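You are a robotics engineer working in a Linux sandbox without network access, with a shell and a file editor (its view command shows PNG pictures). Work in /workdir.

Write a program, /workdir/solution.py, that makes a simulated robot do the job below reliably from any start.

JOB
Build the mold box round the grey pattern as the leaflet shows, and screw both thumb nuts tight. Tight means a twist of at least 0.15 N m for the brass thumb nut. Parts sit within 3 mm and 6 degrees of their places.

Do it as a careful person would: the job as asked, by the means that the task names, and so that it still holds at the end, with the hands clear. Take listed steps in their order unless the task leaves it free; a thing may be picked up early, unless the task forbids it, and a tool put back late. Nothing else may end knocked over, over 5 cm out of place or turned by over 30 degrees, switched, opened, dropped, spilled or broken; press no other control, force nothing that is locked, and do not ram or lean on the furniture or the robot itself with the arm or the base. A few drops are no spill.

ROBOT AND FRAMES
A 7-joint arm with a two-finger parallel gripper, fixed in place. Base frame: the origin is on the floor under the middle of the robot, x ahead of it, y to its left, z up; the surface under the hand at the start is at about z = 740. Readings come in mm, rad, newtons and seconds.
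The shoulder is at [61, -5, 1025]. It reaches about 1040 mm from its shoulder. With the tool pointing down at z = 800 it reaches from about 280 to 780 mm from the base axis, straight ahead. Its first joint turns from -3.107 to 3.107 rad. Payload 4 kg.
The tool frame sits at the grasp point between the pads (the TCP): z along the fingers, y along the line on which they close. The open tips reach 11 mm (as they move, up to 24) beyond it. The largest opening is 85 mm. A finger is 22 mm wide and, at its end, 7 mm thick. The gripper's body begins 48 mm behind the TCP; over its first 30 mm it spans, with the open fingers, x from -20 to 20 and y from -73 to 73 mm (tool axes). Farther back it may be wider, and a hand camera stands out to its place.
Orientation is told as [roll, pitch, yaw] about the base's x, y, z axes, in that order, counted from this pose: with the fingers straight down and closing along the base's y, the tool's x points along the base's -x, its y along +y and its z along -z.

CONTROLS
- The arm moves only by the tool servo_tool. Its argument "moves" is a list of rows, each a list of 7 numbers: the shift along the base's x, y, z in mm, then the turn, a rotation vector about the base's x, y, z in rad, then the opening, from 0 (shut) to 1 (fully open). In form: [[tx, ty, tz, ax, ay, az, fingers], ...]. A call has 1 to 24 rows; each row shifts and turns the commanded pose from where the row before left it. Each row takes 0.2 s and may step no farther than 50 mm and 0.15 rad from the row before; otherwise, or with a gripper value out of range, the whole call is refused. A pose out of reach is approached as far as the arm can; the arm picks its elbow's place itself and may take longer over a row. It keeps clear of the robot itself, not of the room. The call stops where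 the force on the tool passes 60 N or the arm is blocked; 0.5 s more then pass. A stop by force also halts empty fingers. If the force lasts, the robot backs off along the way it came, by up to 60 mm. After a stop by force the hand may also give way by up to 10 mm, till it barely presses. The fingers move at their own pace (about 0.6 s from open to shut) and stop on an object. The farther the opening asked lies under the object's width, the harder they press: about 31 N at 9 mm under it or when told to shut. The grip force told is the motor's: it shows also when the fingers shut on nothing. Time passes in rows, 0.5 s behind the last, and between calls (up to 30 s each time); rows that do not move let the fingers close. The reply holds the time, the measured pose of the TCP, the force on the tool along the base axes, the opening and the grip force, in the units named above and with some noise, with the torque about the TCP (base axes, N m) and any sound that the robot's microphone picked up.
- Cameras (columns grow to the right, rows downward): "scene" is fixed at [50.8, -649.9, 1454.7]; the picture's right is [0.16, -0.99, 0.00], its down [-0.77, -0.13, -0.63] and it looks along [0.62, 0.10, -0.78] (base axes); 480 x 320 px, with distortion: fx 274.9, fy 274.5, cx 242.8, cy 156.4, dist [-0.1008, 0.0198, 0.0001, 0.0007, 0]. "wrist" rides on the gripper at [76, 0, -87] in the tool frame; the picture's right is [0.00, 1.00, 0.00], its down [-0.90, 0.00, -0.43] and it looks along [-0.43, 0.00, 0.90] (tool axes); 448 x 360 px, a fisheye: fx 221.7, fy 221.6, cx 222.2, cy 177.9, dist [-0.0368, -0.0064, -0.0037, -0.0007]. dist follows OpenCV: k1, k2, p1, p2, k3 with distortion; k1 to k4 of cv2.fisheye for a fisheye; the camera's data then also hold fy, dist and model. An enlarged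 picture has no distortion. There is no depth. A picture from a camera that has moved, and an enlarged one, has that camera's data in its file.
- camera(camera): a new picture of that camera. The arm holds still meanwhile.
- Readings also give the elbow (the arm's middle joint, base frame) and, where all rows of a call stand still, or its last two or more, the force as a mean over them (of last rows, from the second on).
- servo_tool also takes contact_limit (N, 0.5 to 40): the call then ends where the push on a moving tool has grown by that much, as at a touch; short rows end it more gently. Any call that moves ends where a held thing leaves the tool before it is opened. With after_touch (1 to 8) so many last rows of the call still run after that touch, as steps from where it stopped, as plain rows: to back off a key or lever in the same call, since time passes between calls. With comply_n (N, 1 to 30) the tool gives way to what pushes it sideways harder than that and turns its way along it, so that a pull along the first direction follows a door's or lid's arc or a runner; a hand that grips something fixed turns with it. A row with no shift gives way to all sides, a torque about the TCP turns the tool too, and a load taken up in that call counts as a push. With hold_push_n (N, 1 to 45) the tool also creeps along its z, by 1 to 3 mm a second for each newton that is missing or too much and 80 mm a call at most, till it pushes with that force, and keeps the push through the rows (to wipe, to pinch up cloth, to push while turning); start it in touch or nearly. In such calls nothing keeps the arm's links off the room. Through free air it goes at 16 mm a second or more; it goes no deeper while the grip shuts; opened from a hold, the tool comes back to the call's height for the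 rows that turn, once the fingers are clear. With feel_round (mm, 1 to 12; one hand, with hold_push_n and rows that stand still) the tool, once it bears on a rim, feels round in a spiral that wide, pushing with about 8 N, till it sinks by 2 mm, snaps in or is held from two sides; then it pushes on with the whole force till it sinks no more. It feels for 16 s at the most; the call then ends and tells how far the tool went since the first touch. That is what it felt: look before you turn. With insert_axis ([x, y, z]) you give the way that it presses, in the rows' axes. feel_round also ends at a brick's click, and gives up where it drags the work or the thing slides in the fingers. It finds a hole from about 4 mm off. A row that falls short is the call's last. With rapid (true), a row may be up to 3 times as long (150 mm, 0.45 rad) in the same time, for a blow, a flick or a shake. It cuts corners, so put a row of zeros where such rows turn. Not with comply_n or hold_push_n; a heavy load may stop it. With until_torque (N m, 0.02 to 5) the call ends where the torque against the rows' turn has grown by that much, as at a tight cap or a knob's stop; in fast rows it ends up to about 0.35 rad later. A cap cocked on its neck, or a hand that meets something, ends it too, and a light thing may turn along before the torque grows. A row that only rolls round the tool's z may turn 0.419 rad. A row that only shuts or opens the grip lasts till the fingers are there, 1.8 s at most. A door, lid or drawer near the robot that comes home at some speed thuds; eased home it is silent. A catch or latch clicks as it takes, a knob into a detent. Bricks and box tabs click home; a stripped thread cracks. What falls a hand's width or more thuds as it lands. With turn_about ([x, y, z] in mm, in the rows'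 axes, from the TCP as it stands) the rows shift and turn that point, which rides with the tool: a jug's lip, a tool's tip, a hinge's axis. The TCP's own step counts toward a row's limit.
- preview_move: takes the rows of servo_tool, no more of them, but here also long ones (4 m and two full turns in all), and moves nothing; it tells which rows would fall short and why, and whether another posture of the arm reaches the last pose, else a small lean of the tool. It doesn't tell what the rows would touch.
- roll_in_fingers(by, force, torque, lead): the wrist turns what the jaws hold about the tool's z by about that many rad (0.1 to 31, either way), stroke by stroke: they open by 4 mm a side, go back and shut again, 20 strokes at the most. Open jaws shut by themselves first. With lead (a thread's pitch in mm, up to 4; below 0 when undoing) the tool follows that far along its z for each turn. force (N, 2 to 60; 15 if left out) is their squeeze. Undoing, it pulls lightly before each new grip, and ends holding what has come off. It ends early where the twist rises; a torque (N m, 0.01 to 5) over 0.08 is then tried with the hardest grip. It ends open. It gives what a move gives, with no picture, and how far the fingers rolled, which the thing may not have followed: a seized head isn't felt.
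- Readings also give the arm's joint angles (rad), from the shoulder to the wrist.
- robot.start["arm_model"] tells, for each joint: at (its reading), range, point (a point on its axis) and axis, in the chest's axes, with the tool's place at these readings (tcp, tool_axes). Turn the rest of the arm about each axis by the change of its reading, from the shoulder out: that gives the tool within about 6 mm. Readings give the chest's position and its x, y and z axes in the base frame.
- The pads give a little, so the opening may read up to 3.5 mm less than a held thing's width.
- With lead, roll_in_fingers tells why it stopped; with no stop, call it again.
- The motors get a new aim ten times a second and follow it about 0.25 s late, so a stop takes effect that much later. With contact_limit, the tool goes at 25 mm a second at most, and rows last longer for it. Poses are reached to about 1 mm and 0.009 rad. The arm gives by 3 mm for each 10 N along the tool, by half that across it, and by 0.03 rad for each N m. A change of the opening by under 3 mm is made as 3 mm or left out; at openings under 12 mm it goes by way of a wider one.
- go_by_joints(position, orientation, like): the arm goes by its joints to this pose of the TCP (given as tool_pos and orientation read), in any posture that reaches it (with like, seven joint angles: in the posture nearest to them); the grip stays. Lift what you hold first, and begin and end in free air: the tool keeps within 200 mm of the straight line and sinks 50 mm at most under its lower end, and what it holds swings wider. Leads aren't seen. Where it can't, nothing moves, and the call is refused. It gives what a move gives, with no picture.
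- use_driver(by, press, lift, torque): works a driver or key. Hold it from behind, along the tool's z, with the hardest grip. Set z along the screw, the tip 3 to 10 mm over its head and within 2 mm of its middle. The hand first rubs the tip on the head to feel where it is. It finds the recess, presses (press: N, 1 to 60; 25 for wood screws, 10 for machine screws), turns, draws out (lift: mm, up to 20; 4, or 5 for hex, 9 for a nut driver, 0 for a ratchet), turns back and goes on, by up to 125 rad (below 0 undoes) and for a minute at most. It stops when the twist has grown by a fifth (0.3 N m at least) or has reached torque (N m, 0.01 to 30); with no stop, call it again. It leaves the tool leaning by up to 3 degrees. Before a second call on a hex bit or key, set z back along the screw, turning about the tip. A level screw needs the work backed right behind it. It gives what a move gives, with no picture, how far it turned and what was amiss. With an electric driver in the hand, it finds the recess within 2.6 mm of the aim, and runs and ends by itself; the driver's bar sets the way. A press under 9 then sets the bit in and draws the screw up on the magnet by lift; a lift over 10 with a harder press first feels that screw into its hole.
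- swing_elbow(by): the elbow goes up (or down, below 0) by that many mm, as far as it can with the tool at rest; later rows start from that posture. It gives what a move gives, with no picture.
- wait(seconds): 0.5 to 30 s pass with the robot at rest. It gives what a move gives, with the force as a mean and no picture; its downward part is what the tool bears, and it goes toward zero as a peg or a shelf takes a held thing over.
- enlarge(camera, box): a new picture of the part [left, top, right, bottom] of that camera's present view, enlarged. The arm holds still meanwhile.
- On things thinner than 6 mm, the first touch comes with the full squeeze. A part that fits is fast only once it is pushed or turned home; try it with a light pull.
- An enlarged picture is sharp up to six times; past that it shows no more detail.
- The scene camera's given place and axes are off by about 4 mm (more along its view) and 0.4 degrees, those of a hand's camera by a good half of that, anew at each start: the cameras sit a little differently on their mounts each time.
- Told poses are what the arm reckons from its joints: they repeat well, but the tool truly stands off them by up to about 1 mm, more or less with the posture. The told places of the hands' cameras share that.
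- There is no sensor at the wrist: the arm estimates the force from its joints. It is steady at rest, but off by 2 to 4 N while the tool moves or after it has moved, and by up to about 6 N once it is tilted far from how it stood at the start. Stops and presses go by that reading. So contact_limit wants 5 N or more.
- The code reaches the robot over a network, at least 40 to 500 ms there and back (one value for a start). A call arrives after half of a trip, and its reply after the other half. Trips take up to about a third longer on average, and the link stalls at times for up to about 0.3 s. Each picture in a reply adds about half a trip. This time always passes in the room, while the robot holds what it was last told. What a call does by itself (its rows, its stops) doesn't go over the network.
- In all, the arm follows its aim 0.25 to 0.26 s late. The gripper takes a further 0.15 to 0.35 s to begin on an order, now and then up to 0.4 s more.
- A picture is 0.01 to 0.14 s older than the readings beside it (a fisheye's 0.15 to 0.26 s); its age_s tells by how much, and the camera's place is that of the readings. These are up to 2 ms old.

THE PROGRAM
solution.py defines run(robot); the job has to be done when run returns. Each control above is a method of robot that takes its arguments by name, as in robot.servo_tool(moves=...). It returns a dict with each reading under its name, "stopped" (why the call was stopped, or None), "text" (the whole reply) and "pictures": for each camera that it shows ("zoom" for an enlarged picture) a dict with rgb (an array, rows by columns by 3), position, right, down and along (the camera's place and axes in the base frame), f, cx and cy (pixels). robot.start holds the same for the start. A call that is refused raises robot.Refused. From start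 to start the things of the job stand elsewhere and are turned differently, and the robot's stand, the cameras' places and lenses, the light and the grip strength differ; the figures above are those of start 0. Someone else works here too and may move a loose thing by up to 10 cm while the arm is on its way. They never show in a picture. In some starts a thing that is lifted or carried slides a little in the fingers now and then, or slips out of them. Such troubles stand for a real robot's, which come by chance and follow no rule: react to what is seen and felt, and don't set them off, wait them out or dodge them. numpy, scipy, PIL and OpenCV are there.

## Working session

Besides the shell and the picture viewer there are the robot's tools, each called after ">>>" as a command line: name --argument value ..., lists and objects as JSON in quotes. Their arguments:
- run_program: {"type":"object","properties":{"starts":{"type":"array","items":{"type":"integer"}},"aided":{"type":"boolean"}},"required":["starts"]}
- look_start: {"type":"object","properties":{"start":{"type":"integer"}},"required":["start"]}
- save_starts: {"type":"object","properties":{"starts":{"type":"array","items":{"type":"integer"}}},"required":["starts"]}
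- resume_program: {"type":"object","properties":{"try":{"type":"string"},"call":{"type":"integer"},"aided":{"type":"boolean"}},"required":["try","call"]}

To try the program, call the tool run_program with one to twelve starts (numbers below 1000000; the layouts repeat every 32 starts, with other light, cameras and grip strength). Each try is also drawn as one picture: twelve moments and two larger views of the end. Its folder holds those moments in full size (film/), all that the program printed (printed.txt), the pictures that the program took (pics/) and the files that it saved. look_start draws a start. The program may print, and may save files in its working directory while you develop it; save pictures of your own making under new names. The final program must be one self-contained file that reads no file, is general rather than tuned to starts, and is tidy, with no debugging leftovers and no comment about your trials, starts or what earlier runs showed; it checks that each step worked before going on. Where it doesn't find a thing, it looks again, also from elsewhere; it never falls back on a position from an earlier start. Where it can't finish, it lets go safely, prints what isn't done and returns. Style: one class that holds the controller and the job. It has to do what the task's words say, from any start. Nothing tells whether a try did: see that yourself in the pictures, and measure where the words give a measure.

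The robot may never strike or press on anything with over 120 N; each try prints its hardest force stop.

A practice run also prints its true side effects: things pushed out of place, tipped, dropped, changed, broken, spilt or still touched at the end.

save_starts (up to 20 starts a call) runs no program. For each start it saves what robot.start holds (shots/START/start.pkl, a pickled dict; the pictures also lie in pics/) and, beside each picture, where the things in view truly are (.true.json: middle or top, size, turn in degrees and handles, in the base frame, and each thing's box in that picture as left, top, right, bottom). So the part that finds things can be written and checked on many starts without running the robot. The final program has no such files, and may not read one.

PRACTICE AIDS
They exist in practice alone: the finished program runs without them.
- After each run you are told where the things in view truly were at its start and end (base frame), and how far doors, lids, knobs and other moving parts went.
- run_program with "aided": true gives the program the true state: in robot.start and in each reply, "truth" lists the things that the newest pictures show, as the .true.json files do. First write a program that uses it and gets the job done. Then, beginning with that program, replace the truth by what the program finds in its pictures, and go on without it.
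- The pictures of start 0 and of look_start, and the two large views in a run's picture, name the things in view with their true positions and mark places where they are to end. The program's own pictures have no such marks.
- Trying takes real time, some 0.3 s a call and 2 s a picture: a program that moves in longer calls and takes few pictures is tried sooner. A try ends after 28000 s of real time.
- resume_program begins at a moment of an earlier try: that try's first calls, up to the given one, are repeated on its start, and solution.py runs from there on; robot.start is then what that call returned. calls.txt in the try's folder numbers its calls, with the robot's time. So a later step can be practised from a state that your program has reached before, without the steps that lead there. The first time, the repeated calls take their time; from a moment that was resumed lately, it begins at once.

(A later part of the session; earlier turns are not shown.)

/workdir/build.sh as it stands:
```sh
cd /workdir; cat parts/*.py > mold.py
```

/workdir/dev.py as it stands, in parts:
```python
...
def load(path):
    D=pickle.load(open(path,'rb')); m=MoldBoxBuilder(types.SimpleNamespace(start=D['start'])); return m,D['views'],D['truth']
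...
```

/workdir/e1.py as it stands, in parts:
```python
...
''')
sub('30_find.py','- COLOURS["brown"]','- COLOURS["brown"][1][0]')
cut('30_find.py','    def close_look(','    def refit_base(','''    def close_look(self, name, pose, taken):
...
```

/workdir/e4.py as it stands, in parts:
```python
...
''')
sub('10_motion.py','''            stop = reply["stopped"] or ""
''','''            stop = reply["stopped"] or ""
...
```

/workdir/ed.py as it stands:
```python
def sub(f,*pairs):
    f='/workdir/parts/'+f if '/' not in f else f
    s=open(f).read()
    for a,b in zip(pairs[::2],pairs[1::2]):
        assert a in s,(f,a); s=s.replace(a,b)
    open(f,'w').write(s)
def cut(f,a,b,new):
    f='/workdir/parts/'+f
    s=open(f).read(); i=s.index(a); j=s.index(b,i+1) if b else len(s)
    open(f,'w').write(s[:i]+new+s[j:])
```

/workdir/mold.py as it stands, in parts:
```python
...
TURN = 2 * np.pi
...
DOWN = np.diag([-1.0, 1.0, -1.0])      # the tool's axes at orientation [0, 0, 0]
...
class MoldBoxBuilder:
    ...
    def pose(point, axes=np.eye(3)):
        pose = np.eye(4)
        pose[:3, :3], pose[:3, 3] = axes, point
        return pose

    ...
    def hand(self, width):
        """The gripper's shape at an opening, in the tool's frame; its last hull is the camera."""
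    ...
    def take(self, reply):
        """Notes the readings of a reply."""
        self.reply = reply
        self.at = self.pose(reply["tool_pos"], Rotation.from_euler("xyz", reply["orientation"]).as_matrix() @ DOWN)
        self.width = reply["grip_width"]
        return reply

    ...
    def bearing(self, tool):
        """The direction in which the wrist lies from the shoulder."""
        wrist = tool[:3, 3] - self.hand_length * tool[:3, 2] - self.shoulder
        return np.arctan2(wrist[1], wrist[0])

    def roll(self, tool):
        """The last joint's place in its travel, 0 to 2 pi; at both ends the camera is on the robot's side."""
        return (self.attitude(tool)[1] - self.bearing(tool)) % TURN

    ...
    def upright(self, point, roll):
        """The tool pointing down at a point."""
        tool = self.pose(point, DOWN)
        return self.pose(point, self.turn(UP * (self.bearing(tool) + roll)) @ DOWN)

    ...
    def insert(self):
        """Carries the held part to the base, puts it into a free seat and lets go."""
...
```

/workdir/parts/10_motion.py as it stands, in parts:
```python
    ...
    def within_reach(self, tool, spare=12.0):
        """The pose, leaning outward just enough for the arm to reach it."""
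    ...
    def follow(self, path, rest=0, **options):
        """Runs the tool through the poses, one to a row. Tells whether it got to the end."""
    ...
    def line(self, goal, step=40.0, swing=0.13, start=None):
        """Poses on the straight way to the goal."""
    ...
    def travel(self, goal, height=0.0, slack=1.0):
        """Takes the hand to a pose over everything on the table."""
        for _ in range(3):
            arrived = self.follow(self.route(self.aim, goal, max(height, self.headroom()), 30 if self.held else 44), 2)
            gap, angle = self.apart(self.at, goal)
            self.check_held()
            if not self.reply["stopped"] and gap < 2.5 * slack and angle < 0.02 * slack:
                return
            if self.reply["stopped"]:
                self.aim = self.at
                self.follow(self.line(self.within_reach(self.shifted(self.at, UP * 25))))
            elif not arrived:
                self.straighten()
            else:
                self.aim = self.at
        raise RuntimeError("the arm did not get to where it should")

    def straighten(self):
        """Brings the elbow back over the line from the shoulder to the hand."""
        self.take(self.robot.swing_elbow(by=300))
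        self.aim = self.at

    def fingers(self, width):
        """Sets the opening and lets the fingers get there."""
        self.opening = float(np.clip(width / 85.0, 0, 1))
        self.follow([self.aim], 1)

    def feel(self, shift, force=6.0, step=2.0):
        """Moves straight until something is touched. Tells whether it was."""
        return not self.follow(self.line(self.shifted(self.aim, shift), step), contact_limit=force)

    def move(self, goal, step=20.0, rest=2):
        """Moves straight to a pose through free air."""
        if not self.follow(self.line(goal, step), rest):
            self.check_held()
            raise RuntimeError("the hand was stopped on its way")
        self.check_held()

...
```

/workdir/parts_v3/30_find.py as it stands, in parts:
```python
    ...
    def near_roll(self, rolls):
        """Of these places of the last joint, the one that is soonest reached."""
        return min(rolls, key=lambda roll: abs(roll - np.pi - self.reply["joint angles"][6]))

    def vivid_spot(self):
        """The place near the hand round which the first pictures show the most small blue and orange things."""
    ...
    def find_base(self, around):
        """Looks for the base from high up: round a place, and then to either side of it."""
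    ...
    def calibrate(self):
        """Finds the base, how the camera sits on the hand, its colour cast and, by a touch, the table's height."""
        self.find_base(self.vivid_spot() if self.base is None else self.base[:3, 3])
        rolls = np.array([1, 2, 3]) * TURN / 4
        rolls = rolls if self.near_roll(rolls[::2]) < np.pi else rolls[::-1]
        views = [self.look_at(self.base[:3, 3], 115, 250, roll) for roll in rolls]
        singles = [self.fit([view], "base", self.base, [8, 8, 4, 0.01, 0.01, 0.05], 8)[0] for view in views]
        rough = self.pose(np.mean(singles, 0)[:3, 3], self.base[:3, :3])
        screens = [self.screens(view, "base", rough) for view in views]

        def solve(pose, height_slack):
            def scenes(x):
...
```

```bash
cd /workdir && cat runs/019_start34/log.txt | cut -c1-260 | head -30; cat runs/019_start34/calls.txt | head -40 | cut -c1-200; python - <<'E'
import pickle,glob,numpy as np
for f in sorted(glob.glob('runs/01[4789]_*/start.pkl')):
    s=pickle.load(open(f,'rb'))['start']
    print(f[5:16],s['joint angles'],s['tool_pos'],s['elbow'])
s=pickle.load(open('runs/019_start34/start.pkl','rb'))['start']
for k,v in s['arm_model'].items(): print(k,np.array(v).round(3).tolist() if not isinstance(v,str) else v)
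E
```

```text
   0    0 FAULTS {'nut', 'blue wall', 'pattern', 'orange wall'}
   2    4 find_base [718.  84. 765.] [637.4  19.6 765. ] t0.0 y90.0
  11   23   stop touch [637.0, 19.5, 784.9] [0.2, -2.3, 0.2]
  12   28 calibrated [638.   19.5 765.1] t0.1 y90.0 table 740.07 [ 0.24 -0.22  0.5   1.27 -1.6  -1.06] [0.01 0.01] ERR [ 0.   -0.51  0.07] y0.0 tilt 0
  19   35   <servo_tool> ['out of reach, approached as far as the arm can: row 4 (row 4: joint 1 at its end (1 is at the shoulder); short by 24.0 mm and 0.017 rad)'] [622.4, 229.3, 1030.9]
  20   38   <swing_elbow> ['out of reach, approached as far as the arm can: row 1'] [622.4, 229.4, 1031.4]
  21   39   <servo_tool> ['out of reach, approached as far as the arm can: row 1 (row 1: joint 1 at its end (1 is at the shoulder); short by 41.0 mm and 0.035 rad)'] [625.4, 228.3, 1031.0]
  22   39   <swing_elbow> ['out of reach, approached as far as the arm can: row 1'] [625.3, 228.4, 1031.2]
  23   40   <servo_tool> ['out of reach, approached as far as the arm can: row 1 (row 1: joint 1 at its end (1 is at the shoulder); short by 41.0 mm and 0.035 rad)'] [628.7, 227.9, 1031.4]
  24   41   <swing_elbow> ['out of reach, approached as far as the arm can: row 1'] [628.6, 227.8, 1031.7]
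  24   42 !!! While trying to find the parts: the arm did not get to where it should.
  24   42 recover
  26   43   <servo_tool> ['out of reach, approached as far as the arm can: row 2 (row 2: joint 1 at its end (1 is at the shoulder); short by 7.0 mm and 0.017 rad)'] [628.6, 225.7, 1039.3]
  33   52   <servo_tool> ['out of reach, approached as far as the arm can: row 4 (row 4: joint 1 at its end (1 is at the shoulder); short by 24.0 mm and 0.017 rad)'] [623.9, 229.3, 1029.8]
  34   54   <swing_elbow> ['out of reach, approached as far as the arm can: row 1'] [623.7, 229.6, 1030.3]
  35   55   <servo_tool> ['out of reach, approached as far as the arm can: row 1 (row 1: joint 1 at its end (1 is at the shoulder); short by 41.0 mm and 0.035 rad)'] [626.4, 229.1, 1030.4]
  36   56   <swing_elbow> ['out of reach, approached as far as the arm can: row 1'] [626.5, 229.1, 1030.1]
  37   57   <servo_tool> ['out of reach, approached as far as the arm can: row 1 (row 1: joint 1 at its end (1 is at the shoulder); short by 41.0 mm and 0.035 rad)'] [629.7, 227.3, 1030.7]
  38   58   <swing_elbow> ['out of reach, approached as far as the arm can: row 1'] [629.6, 227.5, 1030.6]
  38   59 !!! While trying to find the parts: the arm did not get to where it should.
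  38   59 recover
  40   60   <servo_tool> ['out of reach, approached as far as the arm can: row 1 (row 1: joint 1 at its end (1 is at the shoulder); short by 4.0 mm and 0.0 rad)'] [630.1, 225.2, 1036.9]
  47   68   <servo_tool> ['out of reach, approached as far as the arm can: row 4 (row 4: joint 1 at its end (1 is at the shoulder); short by 24.0 mm and 0.017 rad)'] [623.1, 230.1, 1029.7]
  48   70   <swing_elbow> ['out of reach, approached as far as the arm can: row 1'] [622.9, 230.0, 1029.9]
  49   71   <servo_tool> ['out of reach, approached as far as the arm can: row 1 (row 1: joint 1 at its end (1 is at the shoulder); short by 41.0 mm and 0.035 rad)'] [626.0, 229.2, 1030.9]
  50   72   <swing_elbow> ['out of reach, approached as far as the arm can: row 1'] [625.9, 229.1, 1030.6]
  51   73   <servo_tool> ['out of reach, approached as far as the arm can: row 1 (row 1: joint 1 at its end (1 is at the shoulder); short by 41.0 mm and 0.017 rad)'] [629.4, 227.8, 1030.6]
  52   74   <swing_elbow> ['out of reach, approached as far as the arm can: row 1'] [629.4, 227.7, 1030.7]
  52   75 !!! While trying to find the parts: the arm did not get to where it should.
  52   75 recover
1 3.6 s servo_tool
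2 3.7 s enlarge
3 8.2 s servo_tool
4 8.3 s enlarge
5 12.0 s servo_tool
6 12.1 s enlarge
7 15.7 s servo_tool
8 15.8 s enlarge
9 21.4 s servo_tool
10 23.3 s servo_tool
11 26.2 s servo_tool
12 27.5 s servo_tool
13 30.7 s servo_tool
14 30.8 s enlarge
15 33.0 s servo_tool
16 33.1 s enlarge
17 35.4 s servo_tool
18 35.5 s enlarge
19 37.5 s servo_tool
20 38.6 s swing_elbow
21 39.4 s servo_tool
22 40.3 s swing_elbow
23 41.1 s servo_tool
24 42.0 s swing_elbow
25 43.0 s servo_tool
26 44.0 s servo_tool
27 47.4 s servo_tool
28 47.5 s enlarge
29 49.8 s servo_tool
30 49.9 s enlarge
31 52.1 s servo_tool
32 52.2 s enlarge
33 54.1 s servo_tool
34 55.2 s swing_elbow
35 56.0 s servo_tool
36 56.9 s swing_elbow
37 57.7 s servo_tool
38 58.6 s swing_elbow
39 59.6 s servo_tool
40 60.4 s servo_tool
014_start0/ [0.237, 0.412, 0.827, 1.524, -0.309, 1.342, -2.522] [482.5, -138.8, 1025.6] [229.9, 32.9, 1408.0]
014_start1/ [0.093, 0.503, 0.705, 1.405, -0.326, 1.353, -2.522] [519.2, -161.0, 1012.1] [266.0, 12.0, 1391.9]
014_start2/ [-0.656, 0.405, -1.091, 1.538, 0.36, 1.421, 2.686] [458.0, 37.4, 1058.9] [182.0, -105.0, 1414.0]
014_start4/ [-1.344, 0.396, 0.021, 1.471, -0.009, 1.272, -1.775] [159.1, -452.6, 1011.1] [91.1, -160.1, 1413.0]
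014_start8/ [-0.529, 0.613, -0.923, 1.395, 0.487, 1.372, 2.742] [543.2, -1.4, 1002.9] [261.0, -127.0, 1371.8]
017_start10 [0.005, 0.218, 0.424, 1.466, -0.089, 1.478, -2.723] [441.7, -126.8, 1095.5] [154.0, -6.1, 1434.9]
017_start11 [-1.518, 0.405, 0.016, 1.477, -0.007, 1.26, -1.606] [80.7, -464.7, 1005.9] [63.0, -166.0, 1411.9]
017_start12 [0.026, 0.276, -0.567, 1.491, 0.148, 1.419, 2.543] [424.3, 177.1, 1074.6] [171.0, -2.9, 1431.1]
017_start13 [-1.621, 0.4, -0.002, 1.525, 0.0, 1.216, -1.522] [38.7, -458.0, 993.7] [46.0, -163.1, 1411.9]
017_start14 [-1.112, 0.33, 0.026, 1.602, -0.009, 1.208, -2.002] [244.8, -389.5, 1002.0] [116.1, -125.1, 1423.3]
017_start3/ [-1.473, 0.433, 0.021, 1.408, -0.01, 1.3, -1.646] [102.3, -477.7, 1013.4] [72.0, -175.7, 1407.0]
017_start5/ [-1.103, 0.283, 0.0, 1.403, 0.0, 1.457, -2.037] [255.1, -382.6, 1083.7] [108.1, -107.0, 1429.1]
017_start6/ [-0.942, 0.267, 0.005, 1.456, 0.0, 1.421, -2.194] [307.5, -341.3, 1073.7] [121.1, -93.3, 1431.2]
017_start7/ [-0.002, 0.305, 0.586, 1.415, -0.168, 1.47, -2.557] [454.2, -174.0, 1083.1] [189.9, -7.0, 1424.8]
017_start9/ [-0.728, 0.775, -1.534, 1.571, 0.775, 1.545, 2.325] [480.4, 31.2, 1017.0] [269.2, -201.0, 1329.9]
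018_start11 [-1.518, 0.405, 0.016, 1.477, -0.007, 1.26, -1.606] [80.7, -464.7, 1005.9] [63.0, -166.0, 1411.9]
018_start14 [-1.112, 0.33, 0.026, 1.602, -0.009, 1.208, -2.002] [244.8, -389.5, 1002.0] [116.1, -125.1, 1423.3]
018_start15 [-0.581, 0.237, 0.211, 1.421, -0.051, 1.487, -2.349] [366.3, -277.9, 1097.6] [141.1, -60.1, 1432.9]
018_start3/ [-1.473, 0.433, 0.021, 1.408, -0.01, 1.3, -1.646] [102.3, -477.7, 1013.4] [72.0, -175.7, 1407.0]
018_start38 [-0.731, 0.29, 0.288, 1.349, -0.082, 1.515, -2.129] [318.5, -348.3, 1099.9] [147.1, -85.0, 1428.1]
018_start46 [-0.405, 0.428, 0.415, 1.225, -0.168, 1.522, -2.346] [444.3, -294.6, 1080.8] [220.0, -75.1, 1406.9]
018_start47 [-0.508, 0.271, 0.251, 1.618, -0.07, 1.262, -2.372] [376.6, -264.1, 1024.3] [156.9, -59.9, 1429.9]
018_start6/ [-0.942, 0.267, 0.005, 1.456, 0.0, 1.421, -2.194] [307.5, -341.3, 1073.7] [121.1, -93.3, 1431.2]
019_start32 [-1.121, 0.284, 0.01, 1.419, -0.002, 1.436, -2.011] [245.0, -388.6, 1077.1] [107.1, -109.1, 1429.0]
019_start33 [-1.065, 0.283, 0.002, 1.454, 0.0, 1.403, -2.075] [268.3, -373.6, 1066.9] [111.9, -105.9, 1429.1]
019_start34 [2.271, -0.77, 1.504, 1.403, 0.782, 1.735, 2.512] [501.8, -27.3, 1078.0] [254.1, -212.9, 1331.1]
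019_start37 [0.07, 0.218, 0.356, 1.531, -0.077, 1.407, -2.852] [452.2, -81.7, 1073.6] [154.0, 1.1, 1435.0]
019_start41 [2.206, -0.822, 1.485, 1.541, 0.822, 1.649, 2.47] [492.5, -39.0, 1037.2] [249.0, -238.1, 1316.0]
019_start42 [0.264, 0.52, -0.401, 1.391, 0.206, 1.271, 2.464] [491.7, 241.3, 990.0] [261.0, 48.0, 1390.9]
at [2.271, -0.771, 1.505, 1.404, 0.782, 1.735, 2.511]
range [[-3.054, 3.054], [-2.199, 2.199], [-3.054, 3.054], [0.035, 2.531], [-3.054, 3.054], [-2.042, 2.042], [-3.054, 3.054]]
point [[60.0, 0.0, -128.4], [64.1, 3.5, 0.0], [163.4, -104.5, 151.0], [254.5, -213.4, 306.4], [417.4, -89.1, 345.0], [501.7, -27.4, 362.5], [501.7, -27.2, 195.0]]
axis [[0.0, 0.0, 1.0], [-0.765, -0.644, 0.0], [-0.449, 0.533, -0.718], [-0.511, 0.505, 0.695], [-0.797, -0.581, -0.164], [-0.589, 0.808, -0.0], [-0.001, -0.0, 1.0]]Traceback (most recent call last):
  File "<stdin>", line 6, in <module>
numpy._core._exceptions._UFuncOutputCastingError: Cannot cast ufunc 'multiply' output from dtype('float64') to dtype('bool') with casting rule 'same_kind'
```

```bash
cd /workdir && cp solution.py fault_solution.py && cat > solution.py <<'E'
import sys; sys.path.insert(0,'/workdir')
from mold import *
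def run(robot):
    s=MoldBoxBuilder(robot)
    def p(tag):
        r=s.reply; print(tag,r['t'],r['tool_pos'],r['orientation'],r['joint angles'],r['elbow'],r['stopped'],[l[:200] for l in r['text'].split('\n') if l and not l.startswith(('t:','force','ft_t','mean f','tool_pos','orient','joint','elbow','chest','grip_'))])
    p('start')
    for k in range(3):
        q=s.reply['joint angles']
        like=[float(s.bearing(s.at)),0.4,0,1.5,0,1.3,float(np.clip(q[6],-2.5,2.5))]
        tool=s.at if k==0 else s.upright(s.at[:3,3],np.pi+like[6]*(1,0.6,0)[k])
        like[6]=float(s.roll(tool)-np.pi)
        try:
            s.take(robot.go_by_joints(position=[float(v) for v in tool[:3,3]],orientation=[float(v) for v in Rotation.from_matrix(tool[:3,:3]@DOWN).as_euler('xyz')],like=like)); p('gbj%d'%k)
        except robot.Refused as e: print('refused',k,e)
E
```

```text
(no output)
```

>>> run_program --starts '[34,41,9]' --aided true

```text
start 34: the program ran to its end; ended at 27 s after 3 calls; force stops 0; side effects: none; picture: runs/020_start34/film.png
truly, at the start (base frame, mm): grooved mold base middle [638.0, 20.0, 789.0], turned -90.0 degrees; grey hexagon pattern middle [477.0, 241.0, 748.0], turned 149.0 degrees; blue mold wall middle [638.0, 210.0, 771.0], turned -90.0 degrees; orange mold wall middle [663.0, -135.0, 771.0], turned 0.0 degrees; blue mold wall middle [703.0, 210.0, 771.0], turned -90.0 degrees; orange mold wall middle [663.0, -197.0, 771.0], turned 0.0 degrees; black clamp bar middle [765.0, 5.0, 754.0], turned -112.0 degrees; white pouring cone middle [490.0, -39.0, 752.0], turned 44.0 degrees; brass thumb nut middle [504.0, 156.0, 756.0], turned 79.0 degrees; brass thumb nut middle [497.0, -134.0, 752.0], turned 60.0 degrees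; brown project board middle [668.0, 20.0, 750.0], turned -90.0 degrees
truly, at the end (base frame, mm): grooved mold base middle [638.0, 20.0, 789.0], turned -90.0 degrees; grey hexagon pattern middle [477.0, 241.0, 748.0], turned 149.0 degrees; blue mold wall middle [638.0, 210.0, 771.0], turned -90.0 degrees; orange mold wall middle [663.0, -135.0, 771.0], turned 0.0 degrees; blue mold wall middle [703.0, 210.0, 771.0], turned -90.0 degrees; orange mold wall middle [663.0, -197.0, 771.0], turned 0.0 degrees; black clamp bar middle [765.0, 5.0, 754.0], turned -112.0 degrees; white pouring cone middle [490.0, -39.0, 752.0], turned 44.0 degrees; brass thumb nut middle [504.0, 156.0, 756.0], turned 79.0 degrees; brass thumb nut middle [497.0, -134.0, 752.0], turned 60.0 degrees; brown project board middle [668.0, 20.0, 750.0], turned -90.0 degrees
start 0.0 [501.8, -27.3, 1078.0] [0.0, 0.0, -0.002] [2.271, -0.77, 1.504, 1.403, 0.782, 1.735, 2.512] [254.1, -212.9, 1331.1] None []
gbj0 16.8 [501.8, -27.2, 1077.8] [0.0, 0.0, -0.004] [0.091, 0.314, 0.223, 1.382, -0.07, 1.452, -3.014] [191.0, 6.2, 1424.2] None []
gbj1 22.0 [501.8, -27.5, 1078.1] [0.003, 0.0, 1.578] [-0.047, 0.318, 0.024, 1.372, -0.007, 1.456, -1.492] [191.0, -12.0, 1425.1] None []
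gbj2 27.1 [501.7, -27.8, 1078.0] [-0.002, -0.002, 3.077] [-0.084, 0.318, -0.024, 1.372, 0.007, 1.454, -0.005] [190.0, -16.1, 1425.0] None []

start 41: the program ran to its end; ended at 28 s after 3 calls; force stops 0; side effects: none; picture: runs/020_start41/film.png
truly, at the start (base frame, mm): grooved mold base middle [465.0, -437.0, 789.0], turned -135.0 degrees; grey hexagon pattern middle [610.0, -216.0, 757.0], turned 33.0 degrees; blue mold wall middle [600.0, -303.0, 771.0], turned -135.0 degrees; orange mold wall middle [373.0, -564.0, 771.0], turned -45.0 degrees; blue mold wall middle [646.0, -349.0, 771.0], turned -135.0 degrees; orange mold wall middle [330.0, -608.0, 771.0], turned -45.0 degrees; black clamp bar middle [550.0, -522.0, 754.0], turned -135.0 degrees; white pouring cone middle [265.0, -434.0, 758.0], turned 146.0 degrees; brass thumb nut middle [293.0, -327.0, 747.0], turned -131.0 degrees; brass thumb nut middle [221.0, -502.0, 756.0], turned -140.0 degrees; small red hexagon middle [738.0, -59.0, 748.0], turned -135.0 degrees; black packet middle [797.0, -127.0, 749.0], turned -132.0 degrees
truly, at the end (base frame, mm): grooved mold base middle [465.0, -437.0, 789.0], turned -135.0 degrees; grey hexagon pattern middle [610.0, -216.0, 757.0], turned 33.0 degrees; blue mold wall middle [600.0, -303.0, 771.0], turned -135.0 degrees; orange mold wall middle [373.0, -564.0, 771.0], turned -45.0 degrees; blue mold wall middle [646.0, -349.0, 771.0], turned -135.0 degrees; orange mold wall middle [330.0, -608.0, 771.0], turned -45.0 degrees; black clamp bar middle [550.0, -522.0, 754.0], turned -135.0 degrees; white pouring cone middle [265.0, -434.0, 758.0], turned 146.0 degrees; brass thumb nut middle [293.0, -327.0, 747.0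], turned -131.0 degrees; brass thumb nut middle [221.0, -502.0, 756.0], turned -140.0 degrees; small red hexagon middle [738.0, -59.0, 748.0], turned -135.0 degrees; black packet middle [797.0, -127.0, 749.0], turned -132.0 degrees
start 0.0 [492.5, -39.0, 1037.2] [0.002, -0.004, -0.002] [2.206, -0.822, 1.485, 1.541, 0.822, 1.649, 2.47] [249.0, -238.1, 1316.0] None []
gbj0 16.8 [492.1, -38.6, 1037.2] [0.0, -0.005, 0.002] [-0.026, 0.307, 0.091, 1.518, -0.028, 1.311, -3.019] [186.9, -8.8, 1426.0] None []
gbj1 22.2 [492.2, -38.6, 1037.0] [0.002, 0.0, 1.55] [-0.171, 0.319, -0.11, 1.504, 0.037, 1.321, -1.534] [189.1, -28.0, 1425.0] None []
gbj2 27.5 [492.1, -38.9, 1036.8] [0.002, -0.002, 3.049] [-0.148, 0.318, -0.08, 1.506, 0.028, 1.321, -0.026] [189.0, -25.2, 1425.1] None []

start 9: the program ran to its end; ended at 15 s after 3 calls; force stops 0; side effects: none; picture: runs/020_start9/film.png
truly, at the start (base frame, mm): grooved mold base middle [465.0, -437.0, 789.0], turned -135.0 degrees; grey hexagon pattern middle [610.0, -216.0, 757.0], turned 33.0 degrees; blue mold wall middle [600.0, -303.0, 771.0], turned -135.0 degrees; orange mold wall middle [373.0, -564.0, 771.0], turned -45.0 degrees; blue mold wall middle [646.0, -349.0, 771.0], turned -135.0 degrees; orange mold wall middle [330.0, -608.0, 771.0], turned -45.0 degrees; black clamp bar middle [550.0, -522.0, 754.0], turned -135.0 degrees; white pouring cone middle [265.0, -434.0, 758.0], turned 146.0 degrees; brass thumb nut middle [293.0, -327.0, 747.0], turned -131.0 degrees; brass thumb nut middle [221.0, -502.0, 756.0], turned -140.0 degrees; small red hexagon middle [738.0, -59.0, 748.0], turned -135.0 degrees; black packet middle [797.0, -127.0, 749.0], turned -132.0 degrees; brown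 kit box left front ear middle [836.0, 49.0, 741.0], turned to -0.0 degrees (shut 90.0, open 0.0)
truly, at the end (base frame, mm): grooved mold base middle [465.0, -437.0, 789.0], turned -135.0 degrees; grey hexagon pattern middle [610.0, -216.0, 757.0], turned 33.0 degrees; blue mold wall middle [600.0, -303.0, 771.0], turned -135.0 degrees; orange mold wall middle [373.0, -564.0, 771.0], turned -45.0 degrees; blue mold wall middle [646.0, -349.0, 771.0], turned -135.0 degrees; orange mold wall middle [330.0, -608.0, 771.0], turned -45.0 degrees; black clamp bar middle [550.0, -522.0, 754.0], turned -135.0 degrees; white pouring cone middle [265.0, -434.0, 758.0], turned 146.0 degrees; brass thumb nut middle [293.0, -327.0, 747.0], turned -131.0 degrees; brass thumb nut middle [221.0, -502.0, 756.0], turned -140.0 degrees; small red hexagon middle [738.0, -59.0, 748.0], turned -135.0 degrees; black packet middle [797.0, -127.0, 749.0], turned -132.0 degrees
truly, parts that move: brown kit box left front ear turns from 90 (shut) to 0 (open) degrees: -0 at the start, -0 to -0 on the way, -0 at the end
start 0.0 [480.4, 31.2, 1017.0] [0.0, 0.0, 0.0] [-0.728, 0.775, -1.534, 1.571, 0.775, 1.545, 2.325] [269.2, -201.0, 1329.9] None []
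gbj0 4.6 [479.9, 31.4, 1017.2] [-0.003, -0.002, 0.003] [-0.003, 0.3, -0.105, 1.597, 0.037, 1.244, 3.039] [184.1, -6.1, 1427.1] None []
gbj1 10.0 [480.0, 31.3, 1017.2] [0.0, 0.0, -1.569] [0.073, 0.297, 0.003, 1.599, 0.0, 1.246, 1.503] [183.1, 4.0, 1427.0] None []
gbj2 15.3 [479.9, 31.1, 1017.2] [-0.002, -0.001, -3.063] [0.044, 0.3, -0.035, 1.597, 0.009, 1.248, 0.0] [184.1, 0.1, 1427.0] None []
```

```bash
cd /workdir && cat > e5.py <<'E'
from ed import *
sub('10_motion.py','''            elif not arrived:
                self.straighten()
''','''            elif not arrived:
                self.take(self.robot.swing_elbow(by=300))
                self.aim = self.at
''')
cut('10_motion.py','    def straighten(self):','    def fingers(self','''    def straighten(self):
        """Brings the arm into its plain posture, with the elbow over the line from the shoulder to the hand."""
        roll = self.near_roll([TURN / 4, TURN * 3 / 4])
        tool = self.within_reach(self.upright(np.maximum(self.at[:3, 3], [-np.inf, -np.inf, self.table + 250]), roll))
        self.move(self.within_reach(self.pose(tool[:3, 3], self.at[:3, :3])))
        try:
            self.take(self.robot.go_by_joints(
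                position=tool[:3, 3].tolist(), like=[float(self.bearing(tool)), 0.4, 0, 1.5, 0, 1.3, roll - np.pi],
                orientation=Rotation.from_matrix(tool[:3, :3] @ DOWN).as_euler("xyz").tolist()))
        except self.robot.Refused:
            self.take(self.robot.swing_elbow(by=300))
        self.aim = self.at

''')
sub('30_find.py','''        self.find_base(self.vivid_spot() if self.base is None else self.base[:3, 3])
        rolls''','''        self.straighten()
        self.find_base(self.vivid_spot() if self.base is None else self.base[:3, 3])
        rolls''')
E
python e5.py && sh build.sh; grep -n "FAULT" runs/019_start3[237]/log.txt runs/019_start4*/log.txt | cut -c1-200; echo; awk '/FAULT drop blue/{f=1} f' runs/019_start32/log.txt | cut -c1-200 | head -70
```

```text
runs/019_start32/log.txt:1:   0    0 FAULTS {'orange wall', 'blue wall', 'pattern', 'cone', 'nut', 'bar'}
runs/019_start32/log.txt:10:  37   93 FAULT drop pattern [ 411.1 -380.3  835.2] t134.2 y-40.0
runs/019_start32/log.txt:45: 121  221 FAULT drop blue wall [ 462.7 -476.9  875.5] t178.5 y45.1
runs/019_start32/log.txt:90: 221  376 FAULT drop orange wall [ 293.2 -661.7  848.3] t128.7 y-44.9
runs/019_start32/log.txt:211: 470  864 FAULT drop bar [ 447.4 -508.1  875.5] t172.6 y-135.6
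runs/019_start33/log.txt:1:   0    0 FAULTS {'pattern', 'blue wall', 'orange wall'}
runs/019_start33/log.txt:10:  35   90 FAULT drop pattern [ 511.1 -412.5  875. ] t177.1 y-64.6
runs/019_start33/log.txt:56: 144  256 FAULT drop blue wall [ 449.7 -374.4  875.1] t168.7 y44.8
runs/019_start37/log.txt:1:   0    0 FAULTS {'orange wall', 'cone', 'blue wall'}
runs/019_start37/log.txt:38: 105  204 FAULT drop blue wall [ 631.7 -388.2  832.9] t135.0 y44.6
runs/019_start41/log.txt:1:   0    0 FAULTS {'orange wall', 'bar', 'blue wall'}
runs/019_start41/log.txt:24:  67  153 FAULT drop blue wall [ 617.9 -282.9  862. ] t143.1 y45.0
runs/019_start41/log.txt:76: 189  386 FAULT drop orange wall [ 333.8 -607.1  839. ] t146.2 y-45.3
runs/019_start41/log.txt:149: 380  786 FAULT drop bar [ 454.  -478.4  874.1] t177.1 y-135.1
runs/019_start42/log.txt:1:   0    0 FAULTS {'orange wall', 'bar', 'blue wall'}
runs/019_start42/log.txt:38: 104  199 FAULT drop blue wall [599.4  67.  875. ] t171.7 y90.2
runs/019_start42/log.txt:84: 208  360 FAULT drop orange wall [ 648.9 -111.1  858.1] t137.8 y-0.0

 121  221 FAULT drop blue wall [ 462.7 -476.9  875.5] t178.5 y45.1
 123  224 !!! While trying to put in blue wall 2: the blue wall slipped out of the fingers.
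 123  224 recover
 125  227 === build blue wall 02:03:50
 128  230 base 38 [ 464.64 -508.06] 45.01 0.75 ERR [-0.31  0.2  -0.47] y0.0 tilt 0
 130  233 examine blue wall [37, 39] onbase [44.2 38.  21. ] t22.1 y0.6 0.76 ERR [-1.21 -0.17  0.43] y0.6 tilt 22 2s
 131  233 plan 3.91 [ 487.3 -416.5  811.7] t151.6 y38.7 roll 4.45 str -236 5 18 False grip [-26.5   0.   37.5] t162.0 y0.0 0.7s
 137  246 picked w 4.8 [-26.7   0.   36.6] t162.2 y0.0
 137  246 plan 0.08 [ 409.7 -431.1  799.6] t180.0 y-134.4 roll 1.69 str -174 5 18 True grip [ 0.   0.  28.3] t180.0 y180.0 0.0s
 137  246 rest at [ 409.7 -431.1  771.3] t0.0 y45.6 0.7s
 139  250 grip 41 [-26.9   -0.01  36.54] ax [-308.   -1.] 0.69 ERR [-2.03 -0.01  0.49] y-0.2 tilt 0
 141  253   stop touch [436.2, -406.2, 798.2] [0.3, -1.2, 0.8]
 143  259 === build blue wall 02:04:21
 147  267 examine blue wall [42, 43] [ 410.3 -431.6  771.3] t0.0 y45.6 0.84 ERR [-0.74  0.36  0.32] y-0.4 tilt 0 5s
 147  267 plan 0.07 [ 410.3 -431.6  799.6] t180.0 y-134.4 roll 1.69 str -173 5 18 True grip [ 0.   0.  28.3] t180.0 y-180.0 0.0s
 154  280 picked w 4.8 [-0.7  0.  27.7] t179.9 y-180.0
 157  284 grip 45 [-1.01  0.11 27.64] ax [-2.  3.] 0.74 ERR [ 1.11  0.17 -0.66] y0.2 tilt 0
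 158  284 base 46 [ 464.56 -507.97] 45.01 0.75 ERR [ 0.29  0.33 -0.47] y0.0 tilt 0
 161  291 grip 47 [-1.18  0.11 27.62] ax [-3.  1.] 0.74 ERR [-0.05  0.03 -0.68] y0.1 tilt 0
 162  291 base 48 [ 464.65 -507.95] 45.05 0.82 ERR [ 0.21  0.28 -0.47] y0.0 tilt 0
 166  297 align 2 [-0.15 -0.1  -0.49] 6.7 mrad roll 1.68 str -39
 167  297   stop touch [491.1, -535.9, 811.0] [0.6, 0.2, 0.6]
 167  300 lower True blue wall [ 0.35 -0.1  -0.09]
 169  302 === build blue wall 02:05:07
 172  305 base 50 [ 464.19 -508.17] 44.97 0.74 ERR [-0.1   0.82 -0.47] y-0.0 tilt 0
 174  308 examine blue wall [49, 51] onbase [ 0.4 43.9 17.5] t17.0 y-180.0 0.79 ERR [-1.54 -0.01  1.  ] y-0.0 tilt 17 1s
 174  308 plan 0.23 [ 427.6 -471.1  810. ] t163.0 y-135.0 roll 1.71 str -221 5 18 True grip [ 0.   0.  28.3] t180.0 y0.0 0.1s
 180  320 picked w 4.8 [ 0.4  0.  29.6] t180.0 y-0.0
 183  323 grip 53 [ 0.07  0.11 29.53] ax [-1.  4.] 0.75 ERR [ 0.    0.75 -0.17] y-0.2 tilt 0
 184  323 base 54 [ 464.22 -507.65] 45.00 0.87 ERR [ 0.3   0.8  -0.47] y0.0 tilt 0
 187  330 grip 55 [-0.08  0.12 29.51] ax [-1.  3.] 0.83 ERR [ 0.77  0.12 -0.39] y-0.1 tilt 0
 188  330 base 56 [ 464.59 -507.83] 44.98 0.82 ERR [ 0.17  0.41 -0.47] y-0.0 tilt 0
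 196  340 align 4 [-0.68 -0.12 -0.28] 1.8 mrad roll 1.69 str -113
 197  340   stop touch [437.5, -481.5, 813.0] [1.6, 0.0, 1.6]
 197  342 lower True blue wall [-0.28 -0.32  0.02]
 199  345 === build blue wall 02:05:42
 202  348 base 58 [ 463.96 -508.2 ] 44.96 0.79 ERR [-0.14  1.05 -0.46] y-0.0 tilt 0
 204  351 examine blue wall [57, 59] onbase [-0.4 38.1 18. ] t0.2 y-180.0 0.78 ERR [-1.08 -0.44  0.51] y-0.0 tilt 0 1s
 204  351 === build blue wall 02:05:47
 207  353 base 61 [ 463.97 -507.76] 44.96 0.74 ERR [-0.97  0.42 -0.48] y-0.0 tilt 0
 209  355 examine blue wall [60, 62] onbase [  0.  -38.3  18.1] t0.2 y-0.0 0.79 ERR [-0.77  0.38  0.57] y-0.0 tilt 0 1s
 209  355 === build orange wall 02:05:51
 213  363 examine orange wall [63, 64] [ 328.7 -678.8  771.3] t0.0 y135.0 0.74 ERR [-1.3   0.2   0.32] y0.0 tilt 0 1s
 213  363 plan 0.14 [ 328.5 -678.3  803.6] t178.3 y-45.0 roll 3.55 str -10 5 18 True grip [-0.4 -0.2 32.3] t178.3 y180.0 0.0s
 219  373 picked w 4.8 [ 1.1  0.  31. ] t178.5 y-180.0
 221  376 FAULT drop orange wall [ 293.2 -661.7  848.3] t128.7 y-44.9
 223  379 !!! While trying to put in orange wall 1: the orange wall slipped out of the fingers.
 223  379 recover
 225  382 === build orange wall 02:06:05
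 229  392 examine orange wall [66, 67] [ 255.1 -697.4  751.8] t90.0 y134.6 0.65 ERR [-0.91 -0.44  0.84] y-0.4 tilt 90 3s
 230  392 plan 7.65 [ 230.4 -672.4  771.9] t126.0 y-45.4 roll 3.93 str -236 44 57 False grip [ 4.4  0.  40.2] t90.0 y180.0 0.2s
 235  402   stop touch [231.6, -670.6, 769.4] [0.8, -0.4, -0.6]
 238  408 picked w 44.1 [ 4.9  0.  39.8] t89.8 y179.7
 238  408 plan 6.22 [ 251.6 -690.7  843.6] t180.0 y-45.4 roll 3.65 str -7 5 18 False grip [ 7.   0.  41.3] t90.0 y180.0 0.1s
 240  408 plan 4.12 [ 256.7 -667.7  836.5] t126.0 y-90.4 roll 2.69 str -273 5 18 False grip [-11.2  -0.   42.7] t144.0 y0.0 0.1s
 241  408 rest at [ 256.5 -695.7  802.3] t90.0 y175.5 1.0s
 245  419 grip 69 [ 4.9   0.25 39.43] ax [  -5. 1000.] 0.78 ERR [ 0.19 -0.28 -1.13] y9.0 tilt 89
 247  422   stop touch [237.1, -695.8, 837.3] [0.5, -0.7, 1.1]
 249  428 === build orange wall 02:06:36
 253  435 examine orange wall [70, 71] [ 256.7 -696.2  802.3] t90.0 y-144.8 0.73 ERR [-1.3  -0.17  0.32] y76.2 tilt 90 3s
 254  435 plan 4.11 [ 257.2 -668.2  836.5] t126.0 y-91.1 roll 2.67 str -271 5 18 False grip [-11.2  -0.   42.7] t144.0 y0.0 0.1s
 260  447 picked w 4.8 [-11.4   0.   43. ] t144.0 y-0.0
 260  447 plan 0.13 [ 237.4 -695.9  803.6] t179.1 y-1.2 roll 4.44 str -16 5 18 True grip [-0.1 -0.2 32.3] t179.1 y180.0 0.0s
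 261  447 rest at [ 237.5 -696.1  771.3] t0.0 y178.8 0.9s
 264  455 grip 73 [-11.71   0.11  42.93] ax [-591.    1.] 0.79 ERR [-0.73  0.61 -0.22] y-0.3 tilt 0
 266  458   stop touch [202.1, -695.3, 799.3] [0.8, 0.0, 2.0]
 268  464 === build orange wall 02:07:04
 272  471 examine orange wall [74, 75] [ 235.8 -696.2  771.3] t0.0 y178.6 0.85 ERR [-1.2  -0.22  0.32] y-0.4 tilt 0 3s
 272  471 plan 0.12 [ 235.8 -696.   803.6] t179.4 y-1.4 roll 4.44 str -15 5 18 True grip [-0.  -0.1 32.3] t179.4 y180.0 0.0s
 278  481 picked w 4.8 [ 0.5  0.  32.2] t179.6 y180.0
```

```bash
cd /workdir && python - <<'E'
from ed import *
sub('10_motion.py','''        self.move(self.within_reach(self.pose(tool[:3, 3], self.at[:3, :3])))
        try:''','''        self.follow(self.line(self.pose(tool[:3, 3], self.at[:3, :3])))
        try:''')
E
sh build.sh; awk '/FAULT drop bar/{f=1} f' runs/019_start32/log.txt | grep -v " base [0-9]" | cut -c1-190 | head -60
```

```text
 470  864 FAULT drop bar [ 447.4 -508.1  875.5] t172.6 y-135.6
 472  867 !!! While trying to put in bar 1: the bar slipped out of the fingers.
 472  867 recover
 474  870 === build bar 02:14:12
 480  876 examine FAILED bar 135 [ 450. -511.  785.] 0.15 3s
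 488  895 examine FAILED bar 139 [ 400. -461.  753.] 0.33 7s
 495  911 examine FAILED bar 143 [ 421. -478.  778.] 0.24 7s
 501  926 examine FAILED bar 146 [  89. -314.  745.] 0.06 3s
 503  928 examine FAILED bar 147 [  70. -333.  745.] 0.08 0s
 515  941 survey {'pattern': [[49, -357], [833, -295], [173, -569]], 'blue wall': [], 'orange wall': [], 'bar': [[442, -489], [70, -350], [461, -785]], 'nut': [[308, -441], [400, -260], [511
 522  982 examine FAILED bar 157 [ 442. -489.  777.] 0.61 6s
 531 1003 examine FAILED bar 162 [ 399. -484.  772.] 0.37 7s
 538 1018 examine FAILED bar 166 [ 416. -471.  773.] 0.59 7s
 544 1034 examine FAILED bar 169 [  70. -350.  753.] 0.05 3s
 550 1049 examine FAILED bar 172 [ 461. -785.  763.] 0.78 6s
 562 1065 survey {'pattern': [[49, -357], [833, -295], [173, -569]], 'blue wall': [], 'orange wall': [], 'bar': [[427, -504], [372, -51], [453, -487]], 'nut': [[403, -259], [308, -441], [877
 569 1108 examine FAILED bar 182 [ 427. -504.  779.] 0.48 6s
 578 1127 examine FAILED bar 187 [ 417. -483.  778.] 0.60 5s
 580 1132 examine FAILED bar 188 [372. -51. 753.] 0.15 1s
 588 1147 examine FAILED bar 193 [ 453. -487.  778.] 0.38 6s
 594 1163 examine FAILED bar 196 [ 665. -583.  762.] 0.55 6s
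 606 1179 survey {'pattern': [[49, -357], [833, -295], [173, -569]], 'blue wall': [], 'orange wall': [], 'bar': [[401, -451], [410, -496], [339, -90]], 'nut': [[307, -443], [402, -258], [833
 612 1220 examine FAILED bar 205 [ 401. -451.  754.] 0.16 6s
 619 1233 examine bar [207, 209] [ 404.6 -461.1  779. ] t68.9 y36.2 0.46 ERR [-14.37  16.92 -31.03] y-0.8 tilt 180 4s
 619 1233 plan NONE [ 404.6 -461.1  779. ] t68.9 y36.2
 619 1233 draw_out bar
 619 1233 stroke 22.07946463685272 [ 381.  -428.8  779. ] t68.9 y36.2 [-23.65  32.26   0.  ] [ 404.6 -461.1  805.1] t180.0 y-61.3 (0, True)
 621 1238   stop touch [406.8, -461.1, 826.4] [1.0, 1.1, 1.8]
 624 1247 drawn to [ 381.  -428.8  779. ] t68.9 y36.2
 624 1247 === build bar 02:20:38
 631 1262 examine FAILED bar 212 [ 381. -429.  779.] 0.46 6s
 638 1274 examine bar [214, 216] [ 410.9 -457.   763.5] t108.8 y22.7 0.46 ERR [  0.9   14.02 -29.51] y7.7 tilt 140 4s
 638 1274 plan NONE [ 410.9 -457.   763.5] t108.8 y22.7
 638 1274 draw_out bar
 638 1274 stroke 20.73166539105195 [ 415.3 -464.9  763.5] t108.8 y35.1 [  8.47 -20.3    0.  ] [ 347.3 -459.1  794.1] t180.0 y-67.3 (0, False)
 643 1290 drawn to [ 415.3 -464.9  763.5] t108.8 y35.1
 643 1290 === build bar 02:21:16
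 651 1304 examine FAILED bar 220 [ 415. -465.  763.] 0.69 4s
 660 1322 examine FAILED bar 225 [ 422. -478.  777.] 0.22 7s
 668 1338 examine FAILED bar 230 [ 436. -458.  777.] 0.43 7s
 675 1353 examine FAILED bar 234 [ 447. -468.  777.] 0.20 7s
 682 1369 examine FAILED bar 238 [ 380. -498.  777.] 0.38 7s
 694 1385 survey {'pattern': [[49, -357], [833, -295], [173, -569]], 'blue wall': [], 'orange wall': [], 'bar': [[480, -766], [85, -319], [437, -479]], 'nut': [[307, -442], [400, -260], [507
 700 1428 examine FAILED bar 247 [ 480. -766.  763.] 0.64 6s
 706 1440 examine FAILED bar 250 [ 473. -776.  761.] 0.83 4s
 713 1458 examine FAILED bar 253 [  85. -319.  746.] 0.12 3s
 718 1467 examine bar [254, 256] [ 439.5 -433.8  763. ] t115.4 y40.0 0.47 ERR [ 27.51  43.21 -32.  ] y13.0 tilt 118 4s
 718 1467 plan NONE [ 439.5 -433.8  763. ] t115.4 y40.0
 718 1467 draw_out bar
 718 1467 stroke 20.4793209325103 [ 433.  -427.5  763. ] t115.4 y52.5 [-14.14  16.85   0.  ] [ 501.5 -415.2  794.3] t180.0 y-50.0 (0, False)
 725 1484 drawn to [ 433.  -427.5  763. ] t115.4 y52.5
 725 1484 === build bar 02:24:41
 732 1500 examine FAILED bar 259 [ 433. -428.  763.] 0.23 6s
 740 1518 examine bar [261, 263] onbase [-22.   63.5  12.5] t100.4 y-19.5 0.44 ERR [ -5.41   2.7  -13.99] y2.8 tilt 130 6s
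 740 1518 plan NONE [ 399.6 -477.3  778. ] t100.4 y26.8
 740 1518 draw_out bar
 740 1518 stroke 20.247493092013436 [ 404.5 -484.9  778. ] t100.4 y39.3 [  9.93 -19.63   0.  ] [ 336.1 -483.6  807.7] t180.0 y-63.2 (0, False)
 745 1533 drawn to [ 404.5 -484.9  778. ] t100.4 y39.3
 745 1533 === build bar 02:25:25
 753 1549 examine FAILED bar 267 [ 405. -485.  778.] 0.46 6s
```

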